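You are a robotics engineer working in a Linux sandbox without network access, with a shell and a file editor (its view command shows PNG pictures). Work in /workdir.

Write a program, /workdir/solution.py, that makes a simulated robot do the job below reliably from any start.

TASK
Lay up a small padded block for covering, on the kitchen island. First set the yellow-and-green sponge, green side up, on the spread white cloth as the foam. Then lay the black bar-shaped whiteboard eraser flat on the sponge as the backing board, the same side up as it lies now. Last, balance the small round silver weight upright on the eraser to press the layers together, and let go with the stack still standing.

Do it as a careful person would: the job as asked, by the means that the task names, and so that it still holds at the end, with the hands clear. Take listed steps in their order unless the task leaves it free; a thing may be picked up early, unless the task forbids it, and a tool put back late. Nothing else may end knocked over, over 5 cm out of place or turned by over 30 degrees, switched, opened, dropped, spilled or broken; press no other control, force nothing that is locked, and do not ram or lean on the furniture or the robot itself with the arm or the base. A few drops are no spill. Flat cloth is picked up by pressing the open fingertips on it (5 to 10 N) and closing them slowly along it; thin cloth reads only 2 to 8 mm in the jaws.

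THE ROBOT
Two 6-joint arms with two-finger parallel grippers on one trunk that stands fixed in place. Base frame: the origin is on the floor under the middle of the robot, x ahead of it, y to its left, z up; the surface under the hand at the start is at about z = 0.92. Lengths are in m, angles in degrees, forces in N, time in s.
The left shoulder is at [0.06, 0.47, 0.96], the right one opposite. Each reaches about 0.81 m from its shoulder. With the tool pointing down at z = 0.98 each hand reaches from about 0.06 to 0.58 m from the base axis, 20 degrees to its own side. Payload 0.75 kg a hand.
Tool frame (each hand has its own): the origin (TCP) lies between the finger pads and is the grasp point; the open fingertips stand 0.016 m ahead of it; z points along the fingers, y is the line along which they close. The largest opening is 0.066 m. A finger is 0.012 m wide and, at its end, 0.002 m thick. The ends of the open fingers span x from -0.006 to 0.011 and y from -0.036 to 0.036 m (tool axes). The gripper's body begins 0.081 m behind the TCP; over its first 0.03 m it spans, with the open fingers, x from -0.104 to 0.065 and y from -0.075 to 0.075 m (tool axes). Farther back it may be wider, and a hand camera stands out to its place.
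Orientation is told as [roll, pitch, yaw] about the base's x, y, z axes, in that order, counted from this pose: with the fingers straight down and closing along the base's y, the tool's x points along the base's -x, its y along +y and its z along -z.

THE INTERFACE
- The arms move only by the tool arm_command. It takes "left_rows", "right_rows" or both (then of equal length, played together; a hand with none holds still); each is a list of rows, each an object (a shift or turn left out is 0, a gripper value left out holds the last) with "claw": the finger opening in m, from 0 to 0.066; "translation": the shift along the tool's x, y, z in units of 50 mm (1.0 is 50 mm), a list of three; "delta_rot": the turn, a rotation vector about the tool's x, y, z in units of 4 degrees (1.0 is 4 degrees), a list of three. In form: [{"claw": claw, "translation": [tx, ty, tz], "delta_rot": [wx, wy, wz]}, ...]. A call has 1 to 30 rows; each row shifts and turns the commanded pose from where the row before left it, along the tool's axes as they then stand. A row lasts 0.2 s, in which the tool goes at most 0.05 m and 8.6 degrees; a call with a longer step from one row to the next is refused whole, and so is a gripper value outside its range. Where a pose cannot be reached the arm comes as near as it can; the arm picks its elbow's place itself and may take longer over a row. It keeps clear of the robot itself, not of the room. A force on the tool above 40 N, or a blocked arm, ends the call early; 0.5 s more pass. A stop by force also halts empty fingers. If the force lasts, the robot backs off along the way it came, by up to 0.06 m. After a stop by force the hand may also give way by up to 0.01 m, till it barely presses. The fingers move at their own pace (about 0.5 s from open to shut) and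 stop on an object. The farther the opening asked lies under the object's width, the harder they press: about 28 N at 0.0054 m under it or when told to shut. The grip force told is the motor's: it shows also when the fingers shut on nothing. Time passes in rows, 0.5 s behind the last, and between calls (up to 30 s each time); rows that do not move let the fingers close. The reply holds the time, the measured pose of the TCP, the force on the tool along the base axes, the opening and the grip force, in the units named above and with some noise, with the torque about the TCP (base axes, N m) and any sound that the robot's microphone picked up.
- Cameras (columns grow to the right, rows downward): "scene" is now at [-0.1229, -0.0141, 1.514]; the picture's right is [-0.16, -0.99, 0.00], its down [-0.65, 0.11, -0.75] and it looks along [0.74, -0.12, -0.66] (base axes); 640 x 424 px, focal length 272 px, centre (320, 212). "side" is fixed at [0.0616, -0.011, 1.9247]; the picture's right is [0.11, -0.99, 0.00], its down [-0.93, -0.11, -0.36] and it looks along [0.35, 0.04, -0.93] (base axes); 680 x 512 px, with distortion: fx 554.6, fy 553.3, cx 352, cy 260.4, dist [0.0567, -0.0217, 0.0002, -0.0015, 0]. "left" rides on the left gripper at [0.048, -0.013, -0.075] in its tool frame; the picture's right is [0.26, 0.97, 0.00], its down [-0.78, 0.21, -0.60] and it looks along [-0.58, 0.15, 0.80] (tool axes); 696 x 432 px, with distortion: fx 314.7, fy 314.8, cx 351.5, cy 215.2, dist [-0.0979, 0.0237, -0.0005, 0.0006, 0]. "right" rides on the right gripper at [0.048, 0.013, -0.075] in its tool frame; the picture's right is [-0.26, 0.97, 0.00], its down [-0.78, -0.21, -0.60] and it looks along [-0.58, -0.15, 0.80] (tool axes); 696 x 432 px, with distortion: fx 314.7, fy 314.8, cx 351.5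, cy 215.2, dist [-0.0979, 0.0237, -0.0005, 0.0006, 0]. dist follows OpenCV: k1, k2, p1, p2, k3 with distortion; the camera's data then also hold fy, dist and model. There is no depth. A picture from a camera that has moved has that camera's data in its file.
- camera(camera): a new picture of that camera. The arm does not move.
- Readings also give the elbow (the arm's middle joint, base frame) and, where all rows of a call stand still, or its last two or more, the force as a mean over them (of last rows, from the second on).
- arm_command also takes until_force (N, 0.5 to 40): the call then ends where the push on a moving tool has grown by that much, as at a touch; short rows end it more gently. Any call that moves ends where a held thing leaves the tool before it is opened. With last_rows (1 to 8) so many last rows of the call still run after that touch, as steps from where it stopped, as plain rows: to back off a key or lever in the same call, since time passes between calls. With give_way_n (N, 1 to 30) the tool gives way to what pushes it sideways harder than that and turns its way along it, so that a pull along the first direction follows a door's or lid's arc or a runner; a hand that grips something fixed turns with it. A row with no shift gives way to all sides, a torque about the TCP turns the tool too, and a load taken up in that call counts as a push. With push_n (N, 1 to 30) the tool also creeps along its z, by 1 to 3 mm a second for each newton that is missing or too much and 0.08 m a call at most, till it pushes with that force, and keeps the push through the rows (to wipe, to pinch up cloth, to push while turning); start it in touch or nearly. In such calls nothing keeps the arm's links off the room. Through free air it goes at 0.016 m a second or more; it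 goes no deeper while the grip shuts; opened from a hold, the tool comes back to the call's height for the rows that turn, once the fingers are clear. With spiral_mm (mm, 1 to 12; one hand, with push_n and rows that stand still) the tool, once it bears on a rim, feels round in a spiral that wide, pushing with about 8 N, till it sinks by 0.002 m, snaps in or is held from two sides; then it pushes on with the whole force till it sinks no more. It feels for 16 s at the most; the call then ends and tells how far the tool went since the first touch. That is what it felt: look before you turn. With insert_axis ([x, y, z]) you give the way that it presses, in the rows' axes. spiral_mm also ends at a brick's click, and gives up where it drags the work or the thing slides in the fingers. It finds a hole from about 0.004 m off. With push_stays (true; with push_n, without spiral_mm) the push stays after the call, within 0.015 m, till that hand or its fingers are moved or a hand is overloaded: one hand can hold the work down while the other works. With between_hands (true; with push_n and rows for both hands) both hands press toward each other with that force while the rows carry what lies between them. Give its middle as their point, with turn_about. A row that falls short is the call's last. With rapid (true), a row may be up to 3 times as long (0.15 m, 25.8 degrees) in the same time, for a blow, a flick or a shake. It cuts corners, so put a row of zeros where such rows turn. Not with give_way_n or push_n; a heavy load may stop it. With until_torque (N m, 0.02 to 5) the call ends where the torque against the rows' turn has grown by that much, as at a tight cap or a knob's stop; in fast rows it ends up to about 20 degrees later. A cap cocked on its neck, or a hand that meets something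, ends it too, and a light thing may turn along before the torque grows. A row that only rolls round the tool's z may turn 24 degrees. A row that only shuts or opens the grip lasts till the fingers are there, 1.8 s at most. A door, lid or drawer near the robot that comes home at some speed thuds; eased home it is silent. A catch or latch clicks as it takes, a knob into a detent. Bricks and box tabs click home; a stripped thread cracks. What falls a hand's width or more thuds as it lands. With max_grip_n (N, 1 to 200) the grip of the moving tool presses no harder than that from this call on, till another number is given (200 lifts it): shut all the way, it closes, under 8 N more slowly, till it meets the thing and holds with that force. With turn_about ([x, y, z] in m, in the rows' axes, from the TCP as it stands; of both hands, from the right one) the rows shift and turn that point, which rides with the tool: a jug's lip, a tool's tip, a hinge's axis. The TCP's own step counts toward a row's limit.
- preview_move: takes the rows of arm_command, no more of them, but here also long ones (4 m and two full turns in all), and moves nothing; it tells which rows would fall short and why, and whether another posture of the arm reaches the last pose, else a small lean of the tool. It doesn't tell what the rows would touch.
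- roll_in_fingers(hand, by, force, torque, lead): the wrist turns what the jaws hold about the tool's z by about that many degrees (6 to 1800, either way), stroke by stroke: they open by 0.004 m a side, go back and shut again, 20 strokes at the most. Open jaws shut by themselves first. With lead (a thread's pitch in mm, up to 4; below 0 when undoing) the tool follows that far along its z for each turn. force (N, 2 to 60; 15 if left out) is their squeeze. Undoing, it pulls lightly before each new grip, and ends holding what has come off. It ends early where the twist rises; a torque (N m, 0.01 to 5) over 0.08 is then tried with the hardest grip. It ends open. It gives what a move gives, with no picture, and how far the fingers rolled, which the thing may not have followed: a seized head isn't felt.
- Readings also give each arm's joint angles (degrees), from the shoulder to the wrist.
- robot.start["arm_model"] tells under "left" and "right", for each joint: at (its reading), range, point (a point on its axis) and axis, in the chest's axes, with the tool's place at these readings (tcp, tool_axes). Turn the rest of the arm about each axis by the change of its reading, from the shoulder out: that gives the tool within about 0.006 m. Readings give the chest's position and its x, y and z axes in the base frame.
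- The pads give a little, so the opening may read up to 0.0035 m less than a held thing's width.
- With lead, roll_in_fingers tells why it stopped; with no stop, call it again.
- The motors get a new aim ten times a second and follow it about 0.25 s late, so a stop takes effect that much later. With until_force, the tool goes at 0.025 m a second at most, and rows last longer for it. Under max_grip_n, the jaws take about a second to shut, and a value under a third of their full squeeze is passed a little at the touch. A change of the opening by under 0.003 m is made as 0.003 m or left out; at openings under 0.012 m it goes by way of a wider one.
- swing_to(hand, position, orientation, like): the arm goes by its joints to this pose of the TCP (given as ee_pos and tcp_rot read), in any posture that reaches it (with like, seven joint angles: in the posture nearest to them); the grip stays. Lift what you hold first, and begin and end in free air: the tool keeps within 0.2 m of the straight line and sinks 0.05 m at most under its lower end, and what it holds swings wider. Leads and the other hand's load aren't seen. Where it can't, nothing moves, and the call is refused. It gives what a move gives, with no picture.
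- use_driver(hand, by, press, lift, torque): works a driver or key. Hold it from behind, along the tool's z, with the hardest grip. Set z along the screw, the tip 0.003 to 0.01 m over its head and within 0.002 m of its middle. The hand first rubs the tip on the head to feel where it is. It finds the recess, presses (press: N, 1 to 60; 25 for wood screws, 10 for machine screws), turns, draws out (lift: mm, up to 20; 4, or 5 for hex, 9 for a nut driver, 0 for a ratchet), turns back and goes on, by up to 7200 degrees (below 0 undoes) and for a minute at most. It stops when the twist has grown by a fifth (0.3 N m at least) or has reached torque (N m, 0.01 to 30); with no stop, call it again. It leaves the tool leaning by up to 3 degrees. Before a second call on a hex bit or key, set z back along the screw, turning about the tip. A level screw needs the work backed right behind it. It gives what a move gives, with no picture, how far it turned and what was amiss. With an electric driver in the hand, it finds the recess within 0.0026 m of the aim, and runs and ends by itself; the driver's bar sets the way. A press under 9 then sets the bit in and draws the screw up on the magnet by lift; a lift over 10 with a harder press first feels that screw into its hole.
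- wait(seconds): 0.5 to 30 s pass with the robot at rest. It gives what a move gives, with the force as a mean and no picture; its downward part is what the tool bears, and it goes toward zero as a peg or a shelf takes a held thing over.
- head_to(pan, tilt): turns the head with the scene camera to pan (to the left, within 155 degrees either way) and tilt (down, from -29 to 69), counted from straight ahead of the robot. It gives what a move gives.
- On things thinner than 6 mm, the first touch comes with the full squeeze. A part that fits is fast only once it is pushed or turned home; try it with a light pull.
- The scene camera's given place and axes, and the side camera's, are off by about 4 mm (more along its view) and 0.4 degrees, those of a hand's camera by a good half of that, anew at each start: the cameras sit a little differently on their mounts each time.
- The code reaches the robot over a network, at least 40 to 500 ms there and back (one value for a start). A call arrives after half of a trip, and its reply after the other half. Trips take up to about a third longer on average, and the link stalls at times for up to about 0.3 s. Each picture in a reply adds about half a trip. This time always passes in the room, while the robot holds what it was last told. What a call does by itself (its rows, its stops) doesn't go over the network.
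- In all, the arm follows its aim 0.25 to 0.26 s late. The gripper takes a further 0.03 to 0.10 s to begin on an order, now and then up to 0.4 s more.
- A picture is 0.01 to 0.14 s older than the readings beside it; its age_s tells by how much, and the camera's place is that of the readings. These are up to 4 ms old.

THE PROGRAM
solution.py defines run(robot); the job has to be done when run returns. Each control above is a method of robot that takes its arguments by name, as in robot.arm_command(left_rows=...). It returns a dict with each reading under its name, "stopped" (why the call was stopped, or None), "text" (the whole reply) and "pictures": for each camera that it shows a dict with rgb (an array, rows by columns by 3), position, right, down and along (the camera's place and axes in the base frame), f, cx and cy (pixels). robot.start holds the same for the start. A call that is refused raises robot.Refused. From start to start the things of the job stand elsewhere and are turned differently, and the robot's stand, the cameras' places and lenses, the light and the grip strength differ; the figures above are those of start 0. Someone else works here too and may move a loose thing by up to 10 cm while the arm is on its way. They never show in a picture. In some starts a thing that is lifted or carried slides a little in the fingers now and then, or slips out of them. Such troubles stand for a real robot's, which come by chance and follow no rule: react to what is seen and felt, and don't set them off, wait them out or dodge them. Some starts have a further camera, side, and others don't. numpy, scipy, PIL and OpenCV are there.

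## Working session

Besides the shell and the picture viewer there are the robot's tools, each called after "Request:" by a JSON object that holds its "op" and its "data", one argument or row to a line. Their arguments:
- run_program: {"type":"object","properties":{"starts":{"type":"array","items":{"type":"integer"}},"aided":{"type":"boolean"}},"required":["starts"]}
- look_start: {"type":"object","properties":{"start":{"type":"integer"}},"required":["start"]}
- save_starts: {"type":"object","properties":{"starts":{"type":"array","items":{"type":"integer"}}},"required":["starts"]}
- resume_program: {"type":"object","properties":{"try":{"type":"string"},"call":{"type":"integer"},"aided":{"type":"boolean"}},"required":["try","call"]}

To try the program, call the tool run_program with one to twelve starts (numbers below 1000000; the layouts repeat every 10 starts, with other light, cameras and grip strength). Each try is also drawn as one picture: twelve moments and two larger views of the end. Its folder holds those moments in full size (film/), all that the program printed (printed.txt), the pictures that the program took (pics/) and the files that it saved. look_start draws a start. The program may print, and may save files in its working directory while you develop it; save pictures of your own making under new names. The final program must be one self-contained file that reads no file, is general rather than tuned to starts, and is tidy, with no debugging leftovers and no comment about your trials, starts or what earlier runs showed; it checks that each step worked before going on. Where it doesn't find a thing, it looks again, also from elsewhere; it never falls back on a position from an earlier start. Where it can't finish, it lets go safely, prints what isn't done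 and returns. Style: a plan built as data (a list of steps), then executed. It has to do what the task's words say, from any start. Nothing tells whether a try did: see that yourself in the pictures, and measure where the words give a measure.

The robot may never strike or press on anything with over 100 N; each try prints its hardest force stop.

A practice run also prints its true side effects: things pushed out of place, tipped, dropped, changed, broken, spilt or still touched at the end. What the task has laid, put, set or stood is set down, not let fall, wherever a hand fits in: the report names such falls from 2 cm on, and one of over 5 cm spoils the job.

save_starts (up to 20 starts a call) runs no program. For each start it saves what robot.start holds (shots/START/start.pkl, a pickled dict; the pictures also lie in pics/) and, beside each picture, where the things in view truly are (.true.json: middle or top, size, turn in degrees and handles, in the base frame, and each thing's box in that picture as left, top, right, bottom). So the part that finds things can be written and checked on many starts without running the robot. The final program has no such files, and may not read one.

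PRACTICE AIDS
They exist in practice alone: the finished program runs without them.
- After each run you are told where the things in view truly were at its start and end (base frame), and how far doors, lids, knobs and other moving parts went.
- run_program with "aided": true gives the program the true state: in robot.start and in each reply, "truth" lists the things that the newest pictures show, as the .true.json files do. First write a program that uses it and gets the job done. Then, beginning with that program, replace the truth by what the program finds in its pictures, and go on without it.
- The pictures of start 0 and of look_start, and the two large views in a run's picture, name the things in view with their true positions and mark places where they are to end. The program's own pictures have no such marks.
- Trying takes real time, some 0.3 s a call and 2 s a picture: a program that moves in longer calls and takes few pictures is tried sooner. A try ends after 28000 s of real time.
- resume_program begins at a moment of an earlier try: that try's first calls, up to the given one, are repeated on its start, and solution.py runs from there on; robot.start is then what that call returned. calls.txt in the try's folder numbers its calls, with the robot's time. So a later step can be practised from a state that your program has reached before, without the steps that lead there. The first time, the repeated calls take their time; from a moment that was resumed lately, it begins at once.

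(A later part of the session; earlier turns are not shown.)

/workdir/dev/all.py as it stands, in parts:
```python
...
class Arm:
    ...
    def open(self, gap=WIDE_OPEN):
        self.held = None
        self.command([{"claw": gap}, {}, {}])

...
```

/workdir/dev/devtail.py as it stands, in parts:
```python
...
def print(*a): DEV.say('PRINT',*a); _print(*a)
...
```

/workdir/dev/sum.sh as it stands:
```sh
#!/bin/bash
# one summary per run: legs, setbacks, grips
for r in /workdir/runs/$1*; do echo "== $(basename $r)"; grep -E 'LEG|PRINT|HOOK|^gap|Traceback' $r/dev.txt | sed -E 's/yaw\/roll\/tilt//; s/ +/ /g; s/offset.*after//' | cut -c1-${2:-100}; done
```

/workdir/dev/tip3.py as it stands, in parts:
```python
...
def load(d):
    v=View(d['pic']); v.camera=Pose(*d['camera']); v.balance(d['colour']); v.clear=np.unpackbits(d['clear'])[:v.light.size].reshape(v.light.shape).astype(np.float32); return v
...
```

Request:
{"op": "run_program", "data": {
  "starts": [127,125,112,100,116,138,139,140,141,142,143,144],
  "aided": true
}}

```text
start 127: the program ran to its end; ended at 189 s after 112 calls; force stops 0; side effects: none; picture: runs/052_start127/film.png
truly, at the start (base frame, m): sponge middle [0.496, -0.306, 0.936]; dish cloth middle [0.523, -0.082, 0.923], its own corners [[0.41, 0.007, 0.924], [0.431, -0.189, 0.923], [0.629, -0.168, 0.923], [0.607, 0.028, 0.923]], 100% lying open; whiteboard eraser middle [0.337, -0.159, 0.933], turned 25.0 degrees; napkin weight middle [0.47, 0.133, 0.933], turned -18.0 degrees; squeezed lime wedge middle [0.464, -0.52, 0.952], turned -90.0 degrees; squeezed lime wedge middle [0.494, -0.58, 0.952], turned -40.0 degrees; butcher block board middle [0.424, -0.645, 0.932], turned -90.0 degrees; squeezed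 lime wedge middle [0.464, -0.64, 0.952], turned 10.0 degrees
truly, at the end (base frame, m): sponge middle [0.417, -0.066, 0.941]; dish cloth middle [0.414, -0.072, 0.923], its own corners [[0.273, -0.044, 0.924], [0.382, -0.209, 0.923], [0.547, -0.099, 0.923], [0.438, 0.065, 0.923]], 100% lying open; whiteboard eraser middle [0.414, -0.071, 0.97], turned 77.0 degrees; napkin weight middle [0.415, -0.067, 0.996], turned -15.0 degrees; butcher block board middle [0.424, -0.645, 0.932], turned -90.0 degrees; squeezed lime wedge middle [0.464, -0.64, 0.952], turned 10.0 degrees; squeezed lime wedge middle [0.464, -0.52, 0.952], turned -90.0 degrees; squeezed lime wedge middle [0.494, -0.58, 0.952], turned -40.0 degrees
Looking again: the sponge is not where it was
Looking again: the sponge is not where it was
Done: the stack stands, and the hands are clear.

start 125: the program ran to its end; ended at 166 s after 88 calls; force stops 0; side effects: none; picture: runs/052_start125/film.png
truly, at the start (base frame, m): sponge middle [0.486, -0.102, 0.936]; dish cloth middle [0.523, 0.118, 0.923], its own corners [[0.41, 0.207, 0.924], [0.431, 0.011, 0.923], [0.629, 0.032, 0.923], [0.607, 0.228, 0.923]], 100% lying open; whiteboard eraser middle [0.334, -0.087, 0.933], turned -107.0 degrees; napkin weight middle [0.373, 0.166, 0.933], turned -56.0 degrees; butcher block board middle [0.402, -0.445, 0.932], turned -90.0 degrees; squeezed lime wedge middle [0.442, -0.44, 0.952], turned 10.0 degrees; squeezed lime wedge middle [0.472, -0.38, 0.952], turned -40.0 degrees; squeezed lime wedge middle [0.442, -0.32, 0.952], turned -90.0 degrees
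truly, at the end (base frame, m): sponge middle [0.53, 0.118, 0.941]; dish cloth middle [0.523, 0.118, 0.923], its own corners [[0.41, 0.207, 0.924], [0.432, 0.011, 0.923], [0.629, 0.032, 0.923], [0.607, 0.228, 0.923]], 100% lying open; whiteboard eraser middle [0.531, 0.117, 0.97], turned -39.0 degrees; napkin weight middle [0.532, 0.115, 0.996], turned -49.0 degrees; butcher block board middle [0.402, -0.445, 0.932], turned -90.0 degrees; squeezed lime wedge middle [0.442, -0.44, 0.952], turned 10.0 degrees; squeezed lime wedge middle [0.472, -0.38, 0.952], turned -40.0 degrees; squeezed lime wedge middle [0.442, -0.32, 0.952], turned -90.0 degrees
truly, parts that move: island top drawer slides from 0 (shut) to 450 (open) mm: 0 at the start, 0 to 0 on the way, 0 at the end
Done: the stack stands, and the hands are clear.

start 112: the program ran to its end; ended at 232 s after 105 calls; force stops 0; side effects: none; picture: runs/052_start112/film.png
truly, at the start (base frame, m): sponge middle [0.692, -0.238, 0.936]; dish cloth middle [0.523, -0.082, 0.923], its own corners [[0.41, 0.007, 0.924], [0.431, -0.189, 0.923], [0.629, -0.168, 0.923], [0.607, 0.028, 0.923]], 100% lying open; whiteboard eraser middle [0.41, -0.315, 0.933], turned -113.0 degrees; napkin weight middle [0.685, 0.109, 0.933], turned -160.0 degrees
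truly, at the end (base frame, m): sponge middle [0.525, -0.076, 0.941]; dish cloth middle [0.516, -0.074, 0.923], its own corners [[0.404, 0.01, 0.925], [0.427, -0.18, 0.923], [0.624, -0.16, 0.923], [0.597, 0.036, 0.923]], 100% lying open; whiteboard eraser middle [0.526, -0.075, 0.97], turned -124.0 degrees; napkin weight middle [0.52, -0.086, 0.996], turned 165.0 degrees; butcher block board middle [0.607, -0.645, 0.932], turned -90.0 degrees; squeezed lime wedge middle [0.647, -0.64, 0.952], turned 10.0 degrees; squeezed lime wedge middle [0.647, -0.52, 0.952], turned -90.0 degrees; squeezed lime wedge middle [0.677, -0.58, 0.952], turned -40.0 degrees
Looking again: the weight has slipped out of the fingers
Done: the stack stands, and the hands are clear.

start 100: the program ran to its end; ended at 172 s after 108 calls; force stops 0; side effects: none; picture: runs/052_start100/film.png
truly, at the start (base frame, m): sponge middle [0.491, -0.319, 0.936]; dish cloth middle [0.523, -0.132, 0.923], its own corners [[0.41, -0.043, 0.924], [0.431, -0.239, 0.923], [0.629, -0.218, 0.923], [0.607, -0.022, 0.923]], 100% lying open; whiteboard eraser middle [0.37, -0.307, 0.933], turned -72.0 degrees; napkin weight middle [0.588, 0.063, 0.933], turned -139.0 degrees; squeezed lime wedge middle [0.537, -0.57, 0.952], turned -90.0 degrees; butcher block board middle [0.497, -0.695, 0.932], turned -90.0 degrees
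truly, at the end (base frame, m): sponge middle [0.526, -0.131, 0.941]; dish cloth middle [0.519, -0.128, 0.923], its own corners [[0.405, -0.042, 0.924], [0.433, -0.235, 0.923], [0.629, -0.21, 0.923], [0.596, -0.016, 0.923]], 100% lying open; whiteboard eraser middle [0.527, -0.13, 0.97], turned 19.0 degrees; napkin weight middle [0.53, -0.129, 0.996], turned 132.0 degrees; butcher block board middle [0.497, -0.695, 0.932], turned -90.0 degrees; squeezed lime wedge middle [0.537, -0.57, 0.952], turned -90.0 degrees; squeezed lime wedge middle [0.537, -0.69, 0.952], turned 10.0 degrees; squeezed lime wedge middle [0.567, -0.63, 0.952], turned -40.0 degrees
Looking again: the weight has slipped out of the fingers
Done: the stack stands, and the hands are clear.

start 116: the program ran to its end; ended at 164 s after 89 calls; force stops 0; side effects: none; picture: runs/052_start116/film.png
truly, at the start (base frame, m): sponge middle [0.604, -0.29, 0.936]; dish cloth middle [0.523, -0.082, 0.923], its own corners [[0.41, 0.007, 0.924], [0.431, -0.189, 0.923], [0.629, -0.168, 0.923], [0.607, 0.028, 0.923]], 100% lying open; whiteboard eraser middle [0.303, -0.203, 0.933], turned 148.0 degrees; napkin weight middle [0.621, 0.067, 0.933], turned 21.0 degrees; squeezed lime wedge middle [0.551, -0.52, 0.952], turned -90.0 degrees; squeezed lime wedge middle [0.581, -0.58, 0.952], turned -40.0 degrees; butcher block board middle [0.511, -0.645, 0.932], turned -90.0 degrees
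truly, at the end (base frame, m): sponge middle [0.528, -0.083, 0.941]; dish cloth middle [0.522, -0.084, 0.923], its own corners [[0.409, 0.005, 0.924], [0.431, -0.191, 0.923], [0.628, -0.169, 0.923], [0.606, 0.027, 0.923]], 100% lying open; whiteboard eraser middle [0.529, -0.081, 0.97], turned 56.0 degrees; napkin weight middle [0.53, -0.083, 0.996], turned 2.0 degrees; butcher block board middle [0.511, -0.645, 0.932], turned -90.0 degrees; squeezed lime wedge middle [0.551, -0.64, 0.952], turned 10.0 degrees; squeezed lime wedge middle [0.551, -0.52, 0.952], turned -90.0 degrees; squeezed lime wedge middle [0.581, -0.58, 0.952], turned -40.0 degrees
Done: the stack stands, and the hands are clear.

start 138: the program ran to its end; ended at 166 s after 91 calls; force stops 0; side effects: none; picture: runs/052_start138/film.png
truly, at the start (base frame, m): sponge middle [0.659, -0.318, 0.936]; dish cloth middle [0.523, -0.082, 0.923], its own corners [[0.41, 0.007, 0.924], [0.431, -0.189, 0.923], [0.629, -0.168, 0.923], [0.607, 0.028, 0.923]], 100% lying open; whiteboard eraser middle [0.36, -0.333, 0.933], turned 86.0 degrees; napkin weight middle [0.538, 0.102, 0.933], turned -80.0 degrees
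truly, at the end (base frame, m): sponge middle [0.526, -0.081, 0.941]; dish cloth middle [0.523, -0.082, 0.923], its own corners [[0.41, 0.007, 0.924], [0.432, -0.189, 0.923], [0.629, -0.168, 0.923], [0.607, 0.028, 0.923]], 100% lying open; whiteboard eraser middle [0.527, -0.082, 0.97], turned 23.0 degrees; napkin weight middle [0.528, -0.082, 0.996], turned -114.0 degrees; butcher block board middle [0.626, -0.645, 0.932], turned -90.0 degrees; squeezed lime wedge middle [0.666, -0.64, 0.952], turned 10.0 degrees; squeezed lime wedge middle [0.666, -0.52, 0.952], turned -90.0 degrees
Done: the stack stands, and the hands are clear.

start 139: the program ran to its end; ended at 133 s after 69 calls; force stops 0; side effects: none; picture: runs/052_start139/film.png
truly, at the start (base frame, m): sponge middle [0.46, -0.014, 0.936]; dish cloth middle [0.573, 0.168, 0.923], its own corners [[0.46, 0.257, 0.924], [0.481, 0.061, 0.923], [0.679, 0.082, 0.923], [0.657, 0.278, 0.923]], 100% lying open; whiteboard eraser middle [0.333, -0.071, 0.933], turned 121.0 degrees; napkin weight middle [0.392, 0.202, 0.933], turned -61.0 degrees; squeezed lime wedge middle [0.481, -0.27, 0.952], turned -90.0 degrees; squeezed lime wedge middle [0.511, -0.33, 0.952], turned -40.0 degrees; butcher block board middle [0.441, -0.395, 0.932], turned -90.0 degrees; squeezed lime wedge middle [0.481, -0.39, 0.952], turned 10.0 degrees
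truly, at the end (base frame, m): sponge middle [0.576, 0.165, 0.941]; dish cloth middle [0.573, 0.168, 0.923], its own corners [[0.46, 0.257, 0.924], [0.482, 0.061, 0.923], [0.679, 0.082, 0.923], [0.657, 0.278, 0.923]], 100% lying open; whiteboard eraser middle [0.575, 0.163, 0.97], turned 146.0 degrees; napkin weight middle [0.576, 0.162, 0.996], turned -50.0 degrees; butcher block board middle [0.441, -0.395, 0.932], turned -90.0 degrees; squeezed lime wedge middle [0.481, -0.39, 0.952], turned 10.0 degrees; squeezed lime wedge middle [0.511, -0.33, 0.952], turned -40.0 degrees; squeezed lime wedge middle [0.481, -0.27, 0.952], turned -90.0 degrees
Done: the stack stands, and the hands are clear.

start 140: the program ran to its end; ended at 160 s after 86 calls; force stops 0; side effects: none; picture: runs/052_start140/film.png
truly, at the start (base frame, m): sponge middle [0.491, -0.319, 0.936]; dish cloth middle [0.523, -0.132, 0.923], its own corners [[0.41, -0.043, 0.924], [0.431, -0.239, 0.923], [0.629, -0.218, 0.923], [0.607, -0.022, 0.923]], 100% lying open; whiteboard eraser middle [0.37, -0.307, 0.933], turned -72.0 degrees; napkin weight middle [0.588, 0.063, 0.933], turned -139.0 degrees; squeezed lime wedge middle [0.537, -0.57, 0.952], turned -90.0 degrees; squeezed lime wedge middle [0.567, -0.63, 0.952], turned -40.0 degrees; squeezed lime wedge middle [0.537, -0.69, 0.952], turned 10.0 degrees; butcher block board middle [0.497, -0.695, 0.932], turned -90.0 degrees
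truly, at the end (base frame, m): sponge middle [0.532, -0.135, 0.941]; dish cloth middle [0.527, -0.131, 0.923], its own corners [[0.412, -0.045, 0.924], [0.439, -0.238, 0.923], [0.635, -0.215, 0.923], [0.607, -0.02, 0.923]], 100% lying open; whiteboard eraser middle [0.533, -0.134, 0.97], turned 21.0 degrees; napkin weight middle [0.534, -0.133, 0.996], turned -178.0 degrees; butcher block board middle [0.497, -0.695, 0.932], turned -90.0 degrees; squeezed lime wedge middle [0.537, -0.57, 0.952], turned -90.0 degrees; squeezed lime wedge middle [0.537, -0.69, 0.952], turned 10.0 degrees; squeezed lime wedge middle [0.567, -0.63, 0.952], turned -40.0 degrees
Done: the stack stands, and the hands are clear.

start 141: the program ran to its end; ended at 188 s after 87 calls; force stops 0; side effects: none; picture: runs/052_start141/film.png
truly, at the start (base frame, m): sponge middle [0.493, -0.069, 0.936]; dish cloth middle [0.573, 0.168, 0.923], its own corners [[0.46, 0.257, 0.924], [0.482, 0.061, 0.923], [0.679, 0.082, 0.923], [0.657, 0.278, 0.923]], 100% lying open; whiteboard eraser middle [0.366, 0.072, 0.933], turned -163.0 degrees; napkin weight middle [0.412, 0.244, 0.933], turned 11.0 degrees; squeezed lime wedge middle [0.477, -0.27, 0.952], turned -90.0 degrees; squeezed lime wedge middle [0.507, -0.33, 0.952], turned -40.0 degrees; butcher block board middle [0.437, -0.395, 0.932], turned -90.0 degrees; squeezed lime wedge middle [0.477, -0.39, 0.952], turned 10.0 degrees
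truly, at the end (base frame, m): sponge middle [0.577, 0.168, 0.941]; dish cloth middle [0.573, 0.168, 0.923], its own corners [[0.46, 0.257, 0.924], [0.482, 0.061, 0.923], [0.679, 0.082, 0.923], [0.658, 0.278, 0.923]], 100% lying open; whiteboard eraser middle [0.578, 0.169, 0.97], turned 167.0 degrees; napkin weight middle [0.579, 0.169, 0.996], turned 13.0 degrees; butcher block board middle [0.437, -0.395, 0.932], turned -90.0 degrees; squeezed lime wedge middle [0.477, -0.39, 0.952], turned 10.0 degrees; squeezed lime wedge middle [0.507, -0.33, 0.952], turned -40.0 degrees; squeezed lime wedge middle [0.477, -0.27, 0.952], turned -90.0 degrees
Done: the stack stands, and the hands are clear.

start 142: the program ran to its end; ended at 183 s after 92 calls; force stops 0; side effects: none; picture: runs/052_start142/film.png
truly, at the start (base frame, m): sponge middle [0.692, -0.238, 0.936]; dish cloth middle [0.523, -0.082, 0.923], its own corners [[0.41, 0.007, 0.924], [0.431, -0.189, 0.923], [0.629, -0.168, 0.923], [0.607, 0.028, 0.923]], 100% lying open; whiteboard eraser middle [0.41, -0.315, 0.933], turned -113.0 degrees; napkin weight middle [0.685, 0.109, 0.933], turned -160.0 degrees
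truly, at the end (base frame, m): sponge middle [0.527, -0.085, 0.941]; dish cloth middle [0.523, -0.082, 0.923], its own corners [[0.41, 0.007, 0.924], [0.431, -0.189, 0.923], [0.629, -0.168, 0.923], [0.607, 0.028, 0.923]], 100% lying open; whiteboard eraser middle [0.528, -0.083, 0.97], turned -125.0 degrees; napkin weight middle [0.53, -0.081, 0.996], turned 144.0 degrees; butcher block board middle [0.607, -0.645, 0.932], turned -90.0 degrees; squeezed lime wedge middle [0.647, -0.64, 0.952], turned 10.0 degrees; squeezed lime wedge middle [0.647, -0.52, 0.952], turned -90.0 degrees; squeezed lime wedge middle [0.677, -0.58, 0.952], turned -40.0 degrees
Looking again: the weight is not where it was
Done: the stack stands, and the hands are clear.

start 143: the program ran to its end; ended at 155 s after 92 calls; force stops 0; side effects: none; picture: runs/052_start143/film.png
truly, at the start (base frame, m): sponge middle [0.629, -0.312, 0.936]; dish cloth middle [0.523, -0.082, 0.923], its own corners [[0.41, 0.007, 0.924], [0.431, -0.189, 0.923], [0.629, -0.168, 0.923], [0.607, 0.028, 0.923]], 100% lying open; whiteboard eraser middle [0.503, -0.324, 0.933], turned -147.0 degrees; napkin weight middle [0.526, 0.094, 0.933], turned -55.0 degrees
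truly, at the end (base frame, m): sponge middle [0.53, -0.081, 0.941]; dish cloth middle [0.523, -0.08, 0.923], its own corners [[0.411, 0.009, 0.924], [0.432, -0.187, 0.923], [0.63, -0.166, 0.923], [0.608, 0.03, 0.923]], 100% lying open; whiteboard eraser middle [0.532, -0.082, 0.97], turned -157.0 degrees; napkin weight middle [0.535, -0.083, 0.996], turned -93.0 degrees; butcher block board middle [0.633, -0.645, 0.932], turned -90.0 degrees; squeezed lime wedge middle [0.673, -0.64, 0.952], turned 10.0 degrees
Done: the stack stands, and the hands are clear.

start 144: the program ran to its end; ended at 204 s after 91 calls; force stops 0; side effects: none; picture: runs/052_start144/film.png
truly, at the start (base frame, m): sponge middle [0.645, -0.267, 0.936]; dish cloth middle [0.523, -0.082, 0.923], its own corners [[0.41, 0.007, 0.924], [0.431, -0.189, 0.923], [0.629, -0.168, 0.923], [0.607, 0.028, 0.923]], 100% lying open; whiteboard eraser middle [0.514, -0.249, 0.933], turned 118.0 degrees; napkin weight middle [0.669, 0.148, 0.933], turned 73.0 degrees; squeezed lime wedge middle [0.633, -0.52, 0.952], turned -90.0 degrees
truly, at the end (base frame, m): sponge middle [0.529, -0.084, 0.941]; dish cloth middle [0.527, -0.081, 0.923], its own corners [[0.414, 0.008, 0.924], [0.435, -0.188, 0.923], [0.633, -0.168, 0.923], [0.611, 0.028, 0.923]], 100% lying open; whiteboard eraser middle [0.53, -0.081, 0.97], turned 61.0 degrees; napkin weight middle [0.533, -0.079, 0.996], turned 35.0 degrees; butcher block board middle [0.593, -0.645, 0.932], turned -90.0 degrees; squeezed lime wedge middle [0.633, -0.64, 0.952], turned 10.0 degrees; squeezed lime wedge middle [0.633, -0.52, 0.952], turned -90.0 degrees; squeezed lime wedge middle [0.663, -0.58, 0.952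], turned -40.0 degrees
Done: the stack stands, and the hands are clear.
```

```bash
cd /workdir; awk '/LEG eraser/{f=1} f' runs/052_start127/dev.txt | grep -v 'held eraser\|weight' | cut -c1-110 | sed -n 10,75p; python - <<'E'
import pickle
log=pickle.load(open('/workdir/runs/052_start127/log.pkl','rb')); last=None
for e in log:
    c=e['truth'].get('dish cloth',{}).get('centre')
    if c!=last: print(e['n'],e['side'],c,e['truth']['sponge']['centre'],e.get('held'),e.get('tool') and e['tool'][0].round(3))
    last=c
E
```

```text
gap 0.0293 24.4 offset [ 0.9 -0.3  0.9] after [ 2.9 -0.7  1.7]
#14 right reg (139, 139) err [-5.9 -2.   4.2] [ 2.  -1.7 -2.5] bend 106 gap 0.0293
#15 right reg (122, 124) err [ -0.6 -10.5   6.9] [ 1.7 -1.3 -2.9] bend 43 gap 0.0293
   confirm sponge (0.94, 1.0, 0.31) [537.4 -93.5 925. ] 56 dt [ 8.4 -6.5] 
   miss [  1.6 -13.4  26.7] 0.0
#16 right reg (95, 95) err [ -0.4 -10.4   7. ] [ 1.7 -1.4 -2.9] bend 48 gap 0.0293
   confirm sponge (0.67, 1.0, 0.11) [536.4 -95.8 925.1] 56 dt [ 7.4 -8.8] 
   miss [ 2.   0.7 11.5] 0.0
#17 right reg (56, 59) err [ -0.6 -11.3   6.4] [ 1.8 -1.5 -2.9] bend 52 gap 0.0293
   confirm sponge (0.0, 0.53, 0.14) None dt None 
#18 head 0
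   confirm sponge (0.0, 0.63, 0.17) None dt None 
   search sponge (0.95, 0.98, 0.97) [482.4 -82.  925. ] 70 dt [ 10.4 -10. ] 0.94
   lingers 0.54 0.1388888888888889
PRINT Looking again: the sponge is not where it was
#19 head 0
   search cloth (1.0, 0.83, 0.44) [475.5 -85.7 920. ] 24 dt [ 9.5 -8.7] 0.55
   confirm sponge (1.0, 0.99, 0.89) [482.  -82.1 925. ] 72 dt [ 10.  -10.1] 
LEG eraser stack right cost 0.29 yaw/roll/tilt [-31.8   0.1 -31.1] -> [ 39.7  -0.6 -31.3] to [480.  -89.6 956.
#20 right reg (108, 122) err [-1.  -9.7  6.8] [ 1.5 -1.1 -3.3] bend 58 gap 0.0293
   confirm sponge (0.78, 1.0, 0.11) [475.9 -88.1 925. ] 70 dt [  3.9 -16.1] 
   miss [-0.9  0.2 22.5] 0.0
#21 right reg (86, 96) err [-1.  -9.7  7.2] [ 1.6 -1.1 -3.2] bend 61 gap 0.0293
   confirm sponge (0.72, 1.0, 0.12) [476.1 -88.2 924.9] 70 dt [  4.1 -16.2] 
   miss [ 1.9 -1.6 13. ] 0.0
#22 right reg (27, 40) err [-1.1 -9.8  5.9] [ 1.5 -1.2 -3.2] bend 64 gap 0.0293
   confirm sponge (0.0, 1.0, 0.08) None dt None 
#23 head 0
   confirm sponge (0.0, 0.99, 0.14) None dt None 
   search sponge (1.0, 1.0, 0.92) [427.6 -74.4 925. ] 75 dt [ 9.6 -9.4] 0.92
   lingers 1.0 0.08333333333333333
PRINT Looking again: the sponge is not where it was
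#24 head 0
   search cloth (1.0, 0.79, 0.46) [421.7 -80.5 920. ] 33 dt [ 7.7 -8.5] 0.58
   confirm sponge (0.98, 0.99, 0.99) [426.  -74.1 925. ] 76 dt [ 8.  -9.1] 
LEG eraser stack right cost 0.82 yaw/roll/tilt [-31.    0.2 -31. ] -> [ 39.2  -0.6 -32.3] to [422.6 -82.8 956.
#25 right reg (79, 104) err [-1.8 -8.1  6.8] [ 1.4 -1.  -3.4] bend 71 gap 0.0293
   confirm sponge (0.83, 1.0, 0.11) [421.1 -82.4 925.1] 75 dt [  3.1 -17.4] 
   miss [-2.   0.6 23.9] 0.0
#26 right reg (68, 90) err [-1.5 -8.5  6.8] [ 1.4 -1.  -3.3] bend 72 gap 0.0293
   confirm sponge (0.72, 1.0, 0.12) [421.4 -82.5 925. ] 75 dt [  3.4 -17.5] 
   miss [ 0.8 -1.6 14.2] 0.0
#27 right reg (47, 69) err [-1.8 -8.   6. ] [ 1.4 -1.2 -3.5] bend 74 gap 0.0293
   confirm sponge (0.72, 0.97, 0.11) [421.1 -82.4 925. ] 75 dt [  3.1 -17.4] 
   miss [0.9 1.4 1.4] 0.0
#28 right reg (52, 56) err [-1.9 -7.6  5.7] [ 1.5 -1.3 -3.4] bend 75 gap 0.0659
   confirm eraser (1.0, 1.0, 1.0) [419.8 -80.5 959. ] 76 dt [ 4.8 -9.5] 
#29 right reg (126, 161) err [-2.7 -6.4  7.3] [ 1.3 -1.2 -3.5] bend 75 gap 0.0659
   confirm eraser (0.76, 1.0, 1.0) [421.6 -75.  956.5] 77 dt [ 6.6 -4. ] 
#30 head 0
   search cloth (0.97, 0.91, 0.59) [421.5 -80.5 920. ] 33 dt [ 7.5 -8.5] 0.83
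   confirm sponge (1.0, 1.0, 0.15) [426.7 -74.2 925. ] 76 dt [ 8.7 -9.2] 
   confirm eraser (0.96, 0.98, 1.0) [422.1 -78.6 956. ] 77 dt [ 7.1 -7.6] 
#31 left reg (212, 220) err [4.9 3.3 2.7] [-1.7  1.1  0.5] bend 39 gap 0.0659
#32 left reg (215, 220) err [5.6 2.8 1.8] [-1.6  1.1  0.8] bend 49 gap 0.0659
   miss [-0.8  2.8 -9.4] 1.4
#33 left reg (215, 220) err [5.3 3.3 1.9] [-1.6  1.1  0.9] bend 50 gap 0.0659
   miss [-0.1 -0.6 -1.9] 0.1
#34 left reg (215, 220) err [5.5 2.9 1.8] [-1.6  1.2  0.9] bend 53 gap 0.0659
   miss [0.3 0.4 5.7] 0.4
#35 left reg (216, 220) err [5.5 2.7 1.9] [-1.6  1.2  0.9] bend 53 gap 0.0659
   miss [ 0.1 -0.7  0.2] 0.3
gap 0.0386 25.3 offset [ 0.1 -1.9  0.2] after [ 0.2 -2.5  0.3]
#36 left reg (193, 196) err [5.1 3.  1.9] [-1.6  1.2  0.9] bend 53 gap 0.0386
#37 left reg (56, 57) err [1.7 3.  2.2] [-1.4  0.9  1. ] bend 69 gap 0.0386
   miss [-3.1  2.8  9.6] 0.0
1 head [0.523, -0.082, 0.923] [0.496, -0.306, 0.936] None None
7 right [0.524, -0.082, 0.923] [0.529, -0.081, 0.941] sponge [ 0.504 -0.107  0.944]
8 right [0.524, -0.086, 0.923] [0.531, -0.085, 0.942] None [ 0.504 -0.104  0.943]
9 right [0.522, -0.088, 0.923] [0.529, -0.087, 0.942] None [ 0.485 -0.108  0.983]
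17 right [0.466, -0.077, 0.923] [0.472, -0.074, 0.943] eraser [ 0.536 -0.1    0.977]
22 right [0.414, -0.072, 0.923] [0.418, -0.065, 0.942] eraser [ 0.475 -0.092  0.975]
```

```bash
cd /workdir; dev/sum.sh 052_start112 120 | grep -v ^gap; python - <<'E'
import pickle
for s in (112,100):
  log=pickle.load(open(f'/workdir/runs/052_start{s}/log.pkl','rb')); last=None
  for e in log:
    c=e['truth'].get('dish cloth',{}).get('centre')
    if c!=last: print(s,e['n'],e['side'],c,e['truth']['sponge']['centre'],e.get('held'),e.get('tool') and e['tool'][0].round(3))
    last=c
E
tail -32 runs/052_start112/dev.txt | cut -c1-120
```

```text
== 052_start112
LEG sponge stack right cost 1.04 [ 4.1 0. -30. ] -> [-37. 0. -30.] to [522. -75.7 924.9]
LEG eraser stack right cost 0.83 [ 53.7 -0. -30. ] -> [ 19. 0. -30.] to [527. -75.5 955.6]
LEG weight shift left cost 4.97 [ 0.3 0. -45. ] -> [ 19.2 0. -45. ] to [360. 60. 920.]
LEG weight stack right cost 0.86 [ 5.4 0. -30. ] -> [ 0.3 -0. -30. ] to [527.6 -73.7 981.4]
PRINT Looking again: the weight has slipped out of the fingers
LEG weight stack right cost 1.88 [ 25.7 -0. -30. ] -> [ 18.2 0. -30. ] to [527.6 -73.7 981.4]
PRINT Done: the stack stands, and the hands are clear.
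112 1 head [0.523, -0.082, 0.923] [0.692, -0.238, 0.936] None None
112 38 right [0.523, -0.081, 0.923] [0.531, -0.083, 0.941] None [0.421 0.008 0.941]
112 39 right [0.524, -0.08, 0.923] [0.531, -0.082, 0.941] None [0.423 0.01  0.941]
112 40 right [0.516, -0.076, 0.923] [0.525, -0.076, 0.941] weight [0.42  0.002 0.942]
112 41 right [0.516, -0.075, 0.923] [0.525, -0.076, 0.941] weight [ 0.522 -0.073  1.028]
112 44 right [0.516, -0.074, 0.923] [0.525, -0.076, 0.941] None [ 0.518 -0.07   1.004]
100 1 head [0.523, -0.132, 0.923] [0.491, -0.319, 0.936] None None
100 7 right [0.526, -0.129, 0.923] [0.528, -0.132, 0.941] sponge [ 0.515 -0.16   0.943]
100 8 right [0.523, -0.128, 0.923] [0.527, -0.133, 0.941] None [ 0.514 -0.16   0.941]
100 9 right [0.522, -0.13, 0.923] [0.527, -0.133, 0.942] None [ 0.51  -0.168  0.984]
100 34 head [0.522, -0.131, 0.924] [0.527, -0.133, 0.941] None None
100 40 right [0.522, -0.13, 0.924] [0.527, -0.133, 0.941] None [ 0.47  -0.034  0.941]
100 41 right [0.519, -0.129, 0.924] [0.525, -0.131, 0.941] weight [ 0.469 -0.04   0.943]
100 42 right [0.519, -0.128, 0.923] [0.525, -0.131, 0.941] weight [ 0.542 -0.132  1.026]
#37 right reg (62, 62) err [ 0.3 -1.6  0.7] [ 3.9  0.6 -1.3] bend 59 gap 0.066
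   confirm weight (0.51, 0.81, 1.0) None dt None 
   search weight (0.47, 0.81, 1.0) None dt None 0.52
   lingers 0.77 1.0
   miss [-1.  -1.9  2.8] 0.3
#38 right reg (55, 55) err [ 0.2 -1.7  0.8] [ 3.9  0.6 -1.3] bend 59 gap 0.066
   confirm weight (0.6, 0.8, 1.0) [424.4  13.5 920.2] 75 dt [ 0.4 13.5] 
   miss [-4.4  1.5  2.2] 0.6
#39 right reg (55, 55) err [ 0.2 -1.7  1. ] [ 3.9  0.7 -1.2] bend 58 gap 0.066
   confirm weight (0.6, 0.83, 1.0) [425.1  14.7 920. ] 75 dt [ 1.1 14.7] 
   miss [-3.2  0.5  2.6] 0.1
gap 0.0371 28.2 offset [-0.8 -0.2  2.4] after [-0.9 -1.4  2.3]
#40 right reg (45, 45) err [ 0.1 -0.7  0.5] [ 4.   0.5 -1.4] bend 59 gap 0.0371
#41 right reg (167, 173) err [-0.8  2.5 -0.7] [ 4.1  0.4 -0.2] bend 42 gap 0.0371
   confirm eraser (0.94, 0.96, 0.5) [520.3 -68.7 955.6] 55 dt [-5.7  5.3] 
   miss [ 0.8 -3.8 25.3] 0.0
#42 right reg (132, 137) err [-0.8  2.5 -0.8] [ 4.1  0.4 -0.4] bend 45 gap 0.0371
   confirm eraser (0.89, 0.98, 0.41) [520.2 -68.7 955.6] 55 dt [-5.8  5.3] 
   miss [-0.5 -2.2 11.3] 0.0
#43 right reg (108, 111) err [-0.9  2.1 -1. ] [ 4.1  0.4 -0.6] bend 47 gap 0.0371
   confirm eraser (0.83, 0.99, 0.32) [521.8 -66.4 955.7] 56 dt [-4.2  7.6] 
   miss [0.6 0.  0.5] 0.0
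#44 right reg (85, 90) err [-0.7  1.9 -0.7] [ 4.1  0.5 -0.6] bend 47 gap 0.066
   confirm weight (0.36, 0.67, 1.0) None dt None 
#45 right reg (214, 220) err [-1.1  3.7 -1.2] [ 4.1  0.4 -0.2] bend 49 gap 0.066
   confirm weight (0.6, 0.89, 1.0) [514.2 -78.5 982.1] 55 dt [-5.8  7.5] 
#46 head 0
   search cloth (0.74, 0.89, 0.56) [519.3 -68.1 920. ] 7 dt [3.3 5.9] 0.69
   confirm sponge (0.96, 0.83, 0.14) [520.7 -69.4 924.9] 56 dt [-4.3  6.6] 
   confirm eraser (1.0, 0.98, 0.49) [523.1 -67.5 955.8] 53 dt [-2.9  7.5] 
   confirm weight (0.95, 0.75) [514.2 -78.5 981.7] 55 dt [-5.8  7.5] 
PRINT Done: the stack stands, and the hands are clear.
```

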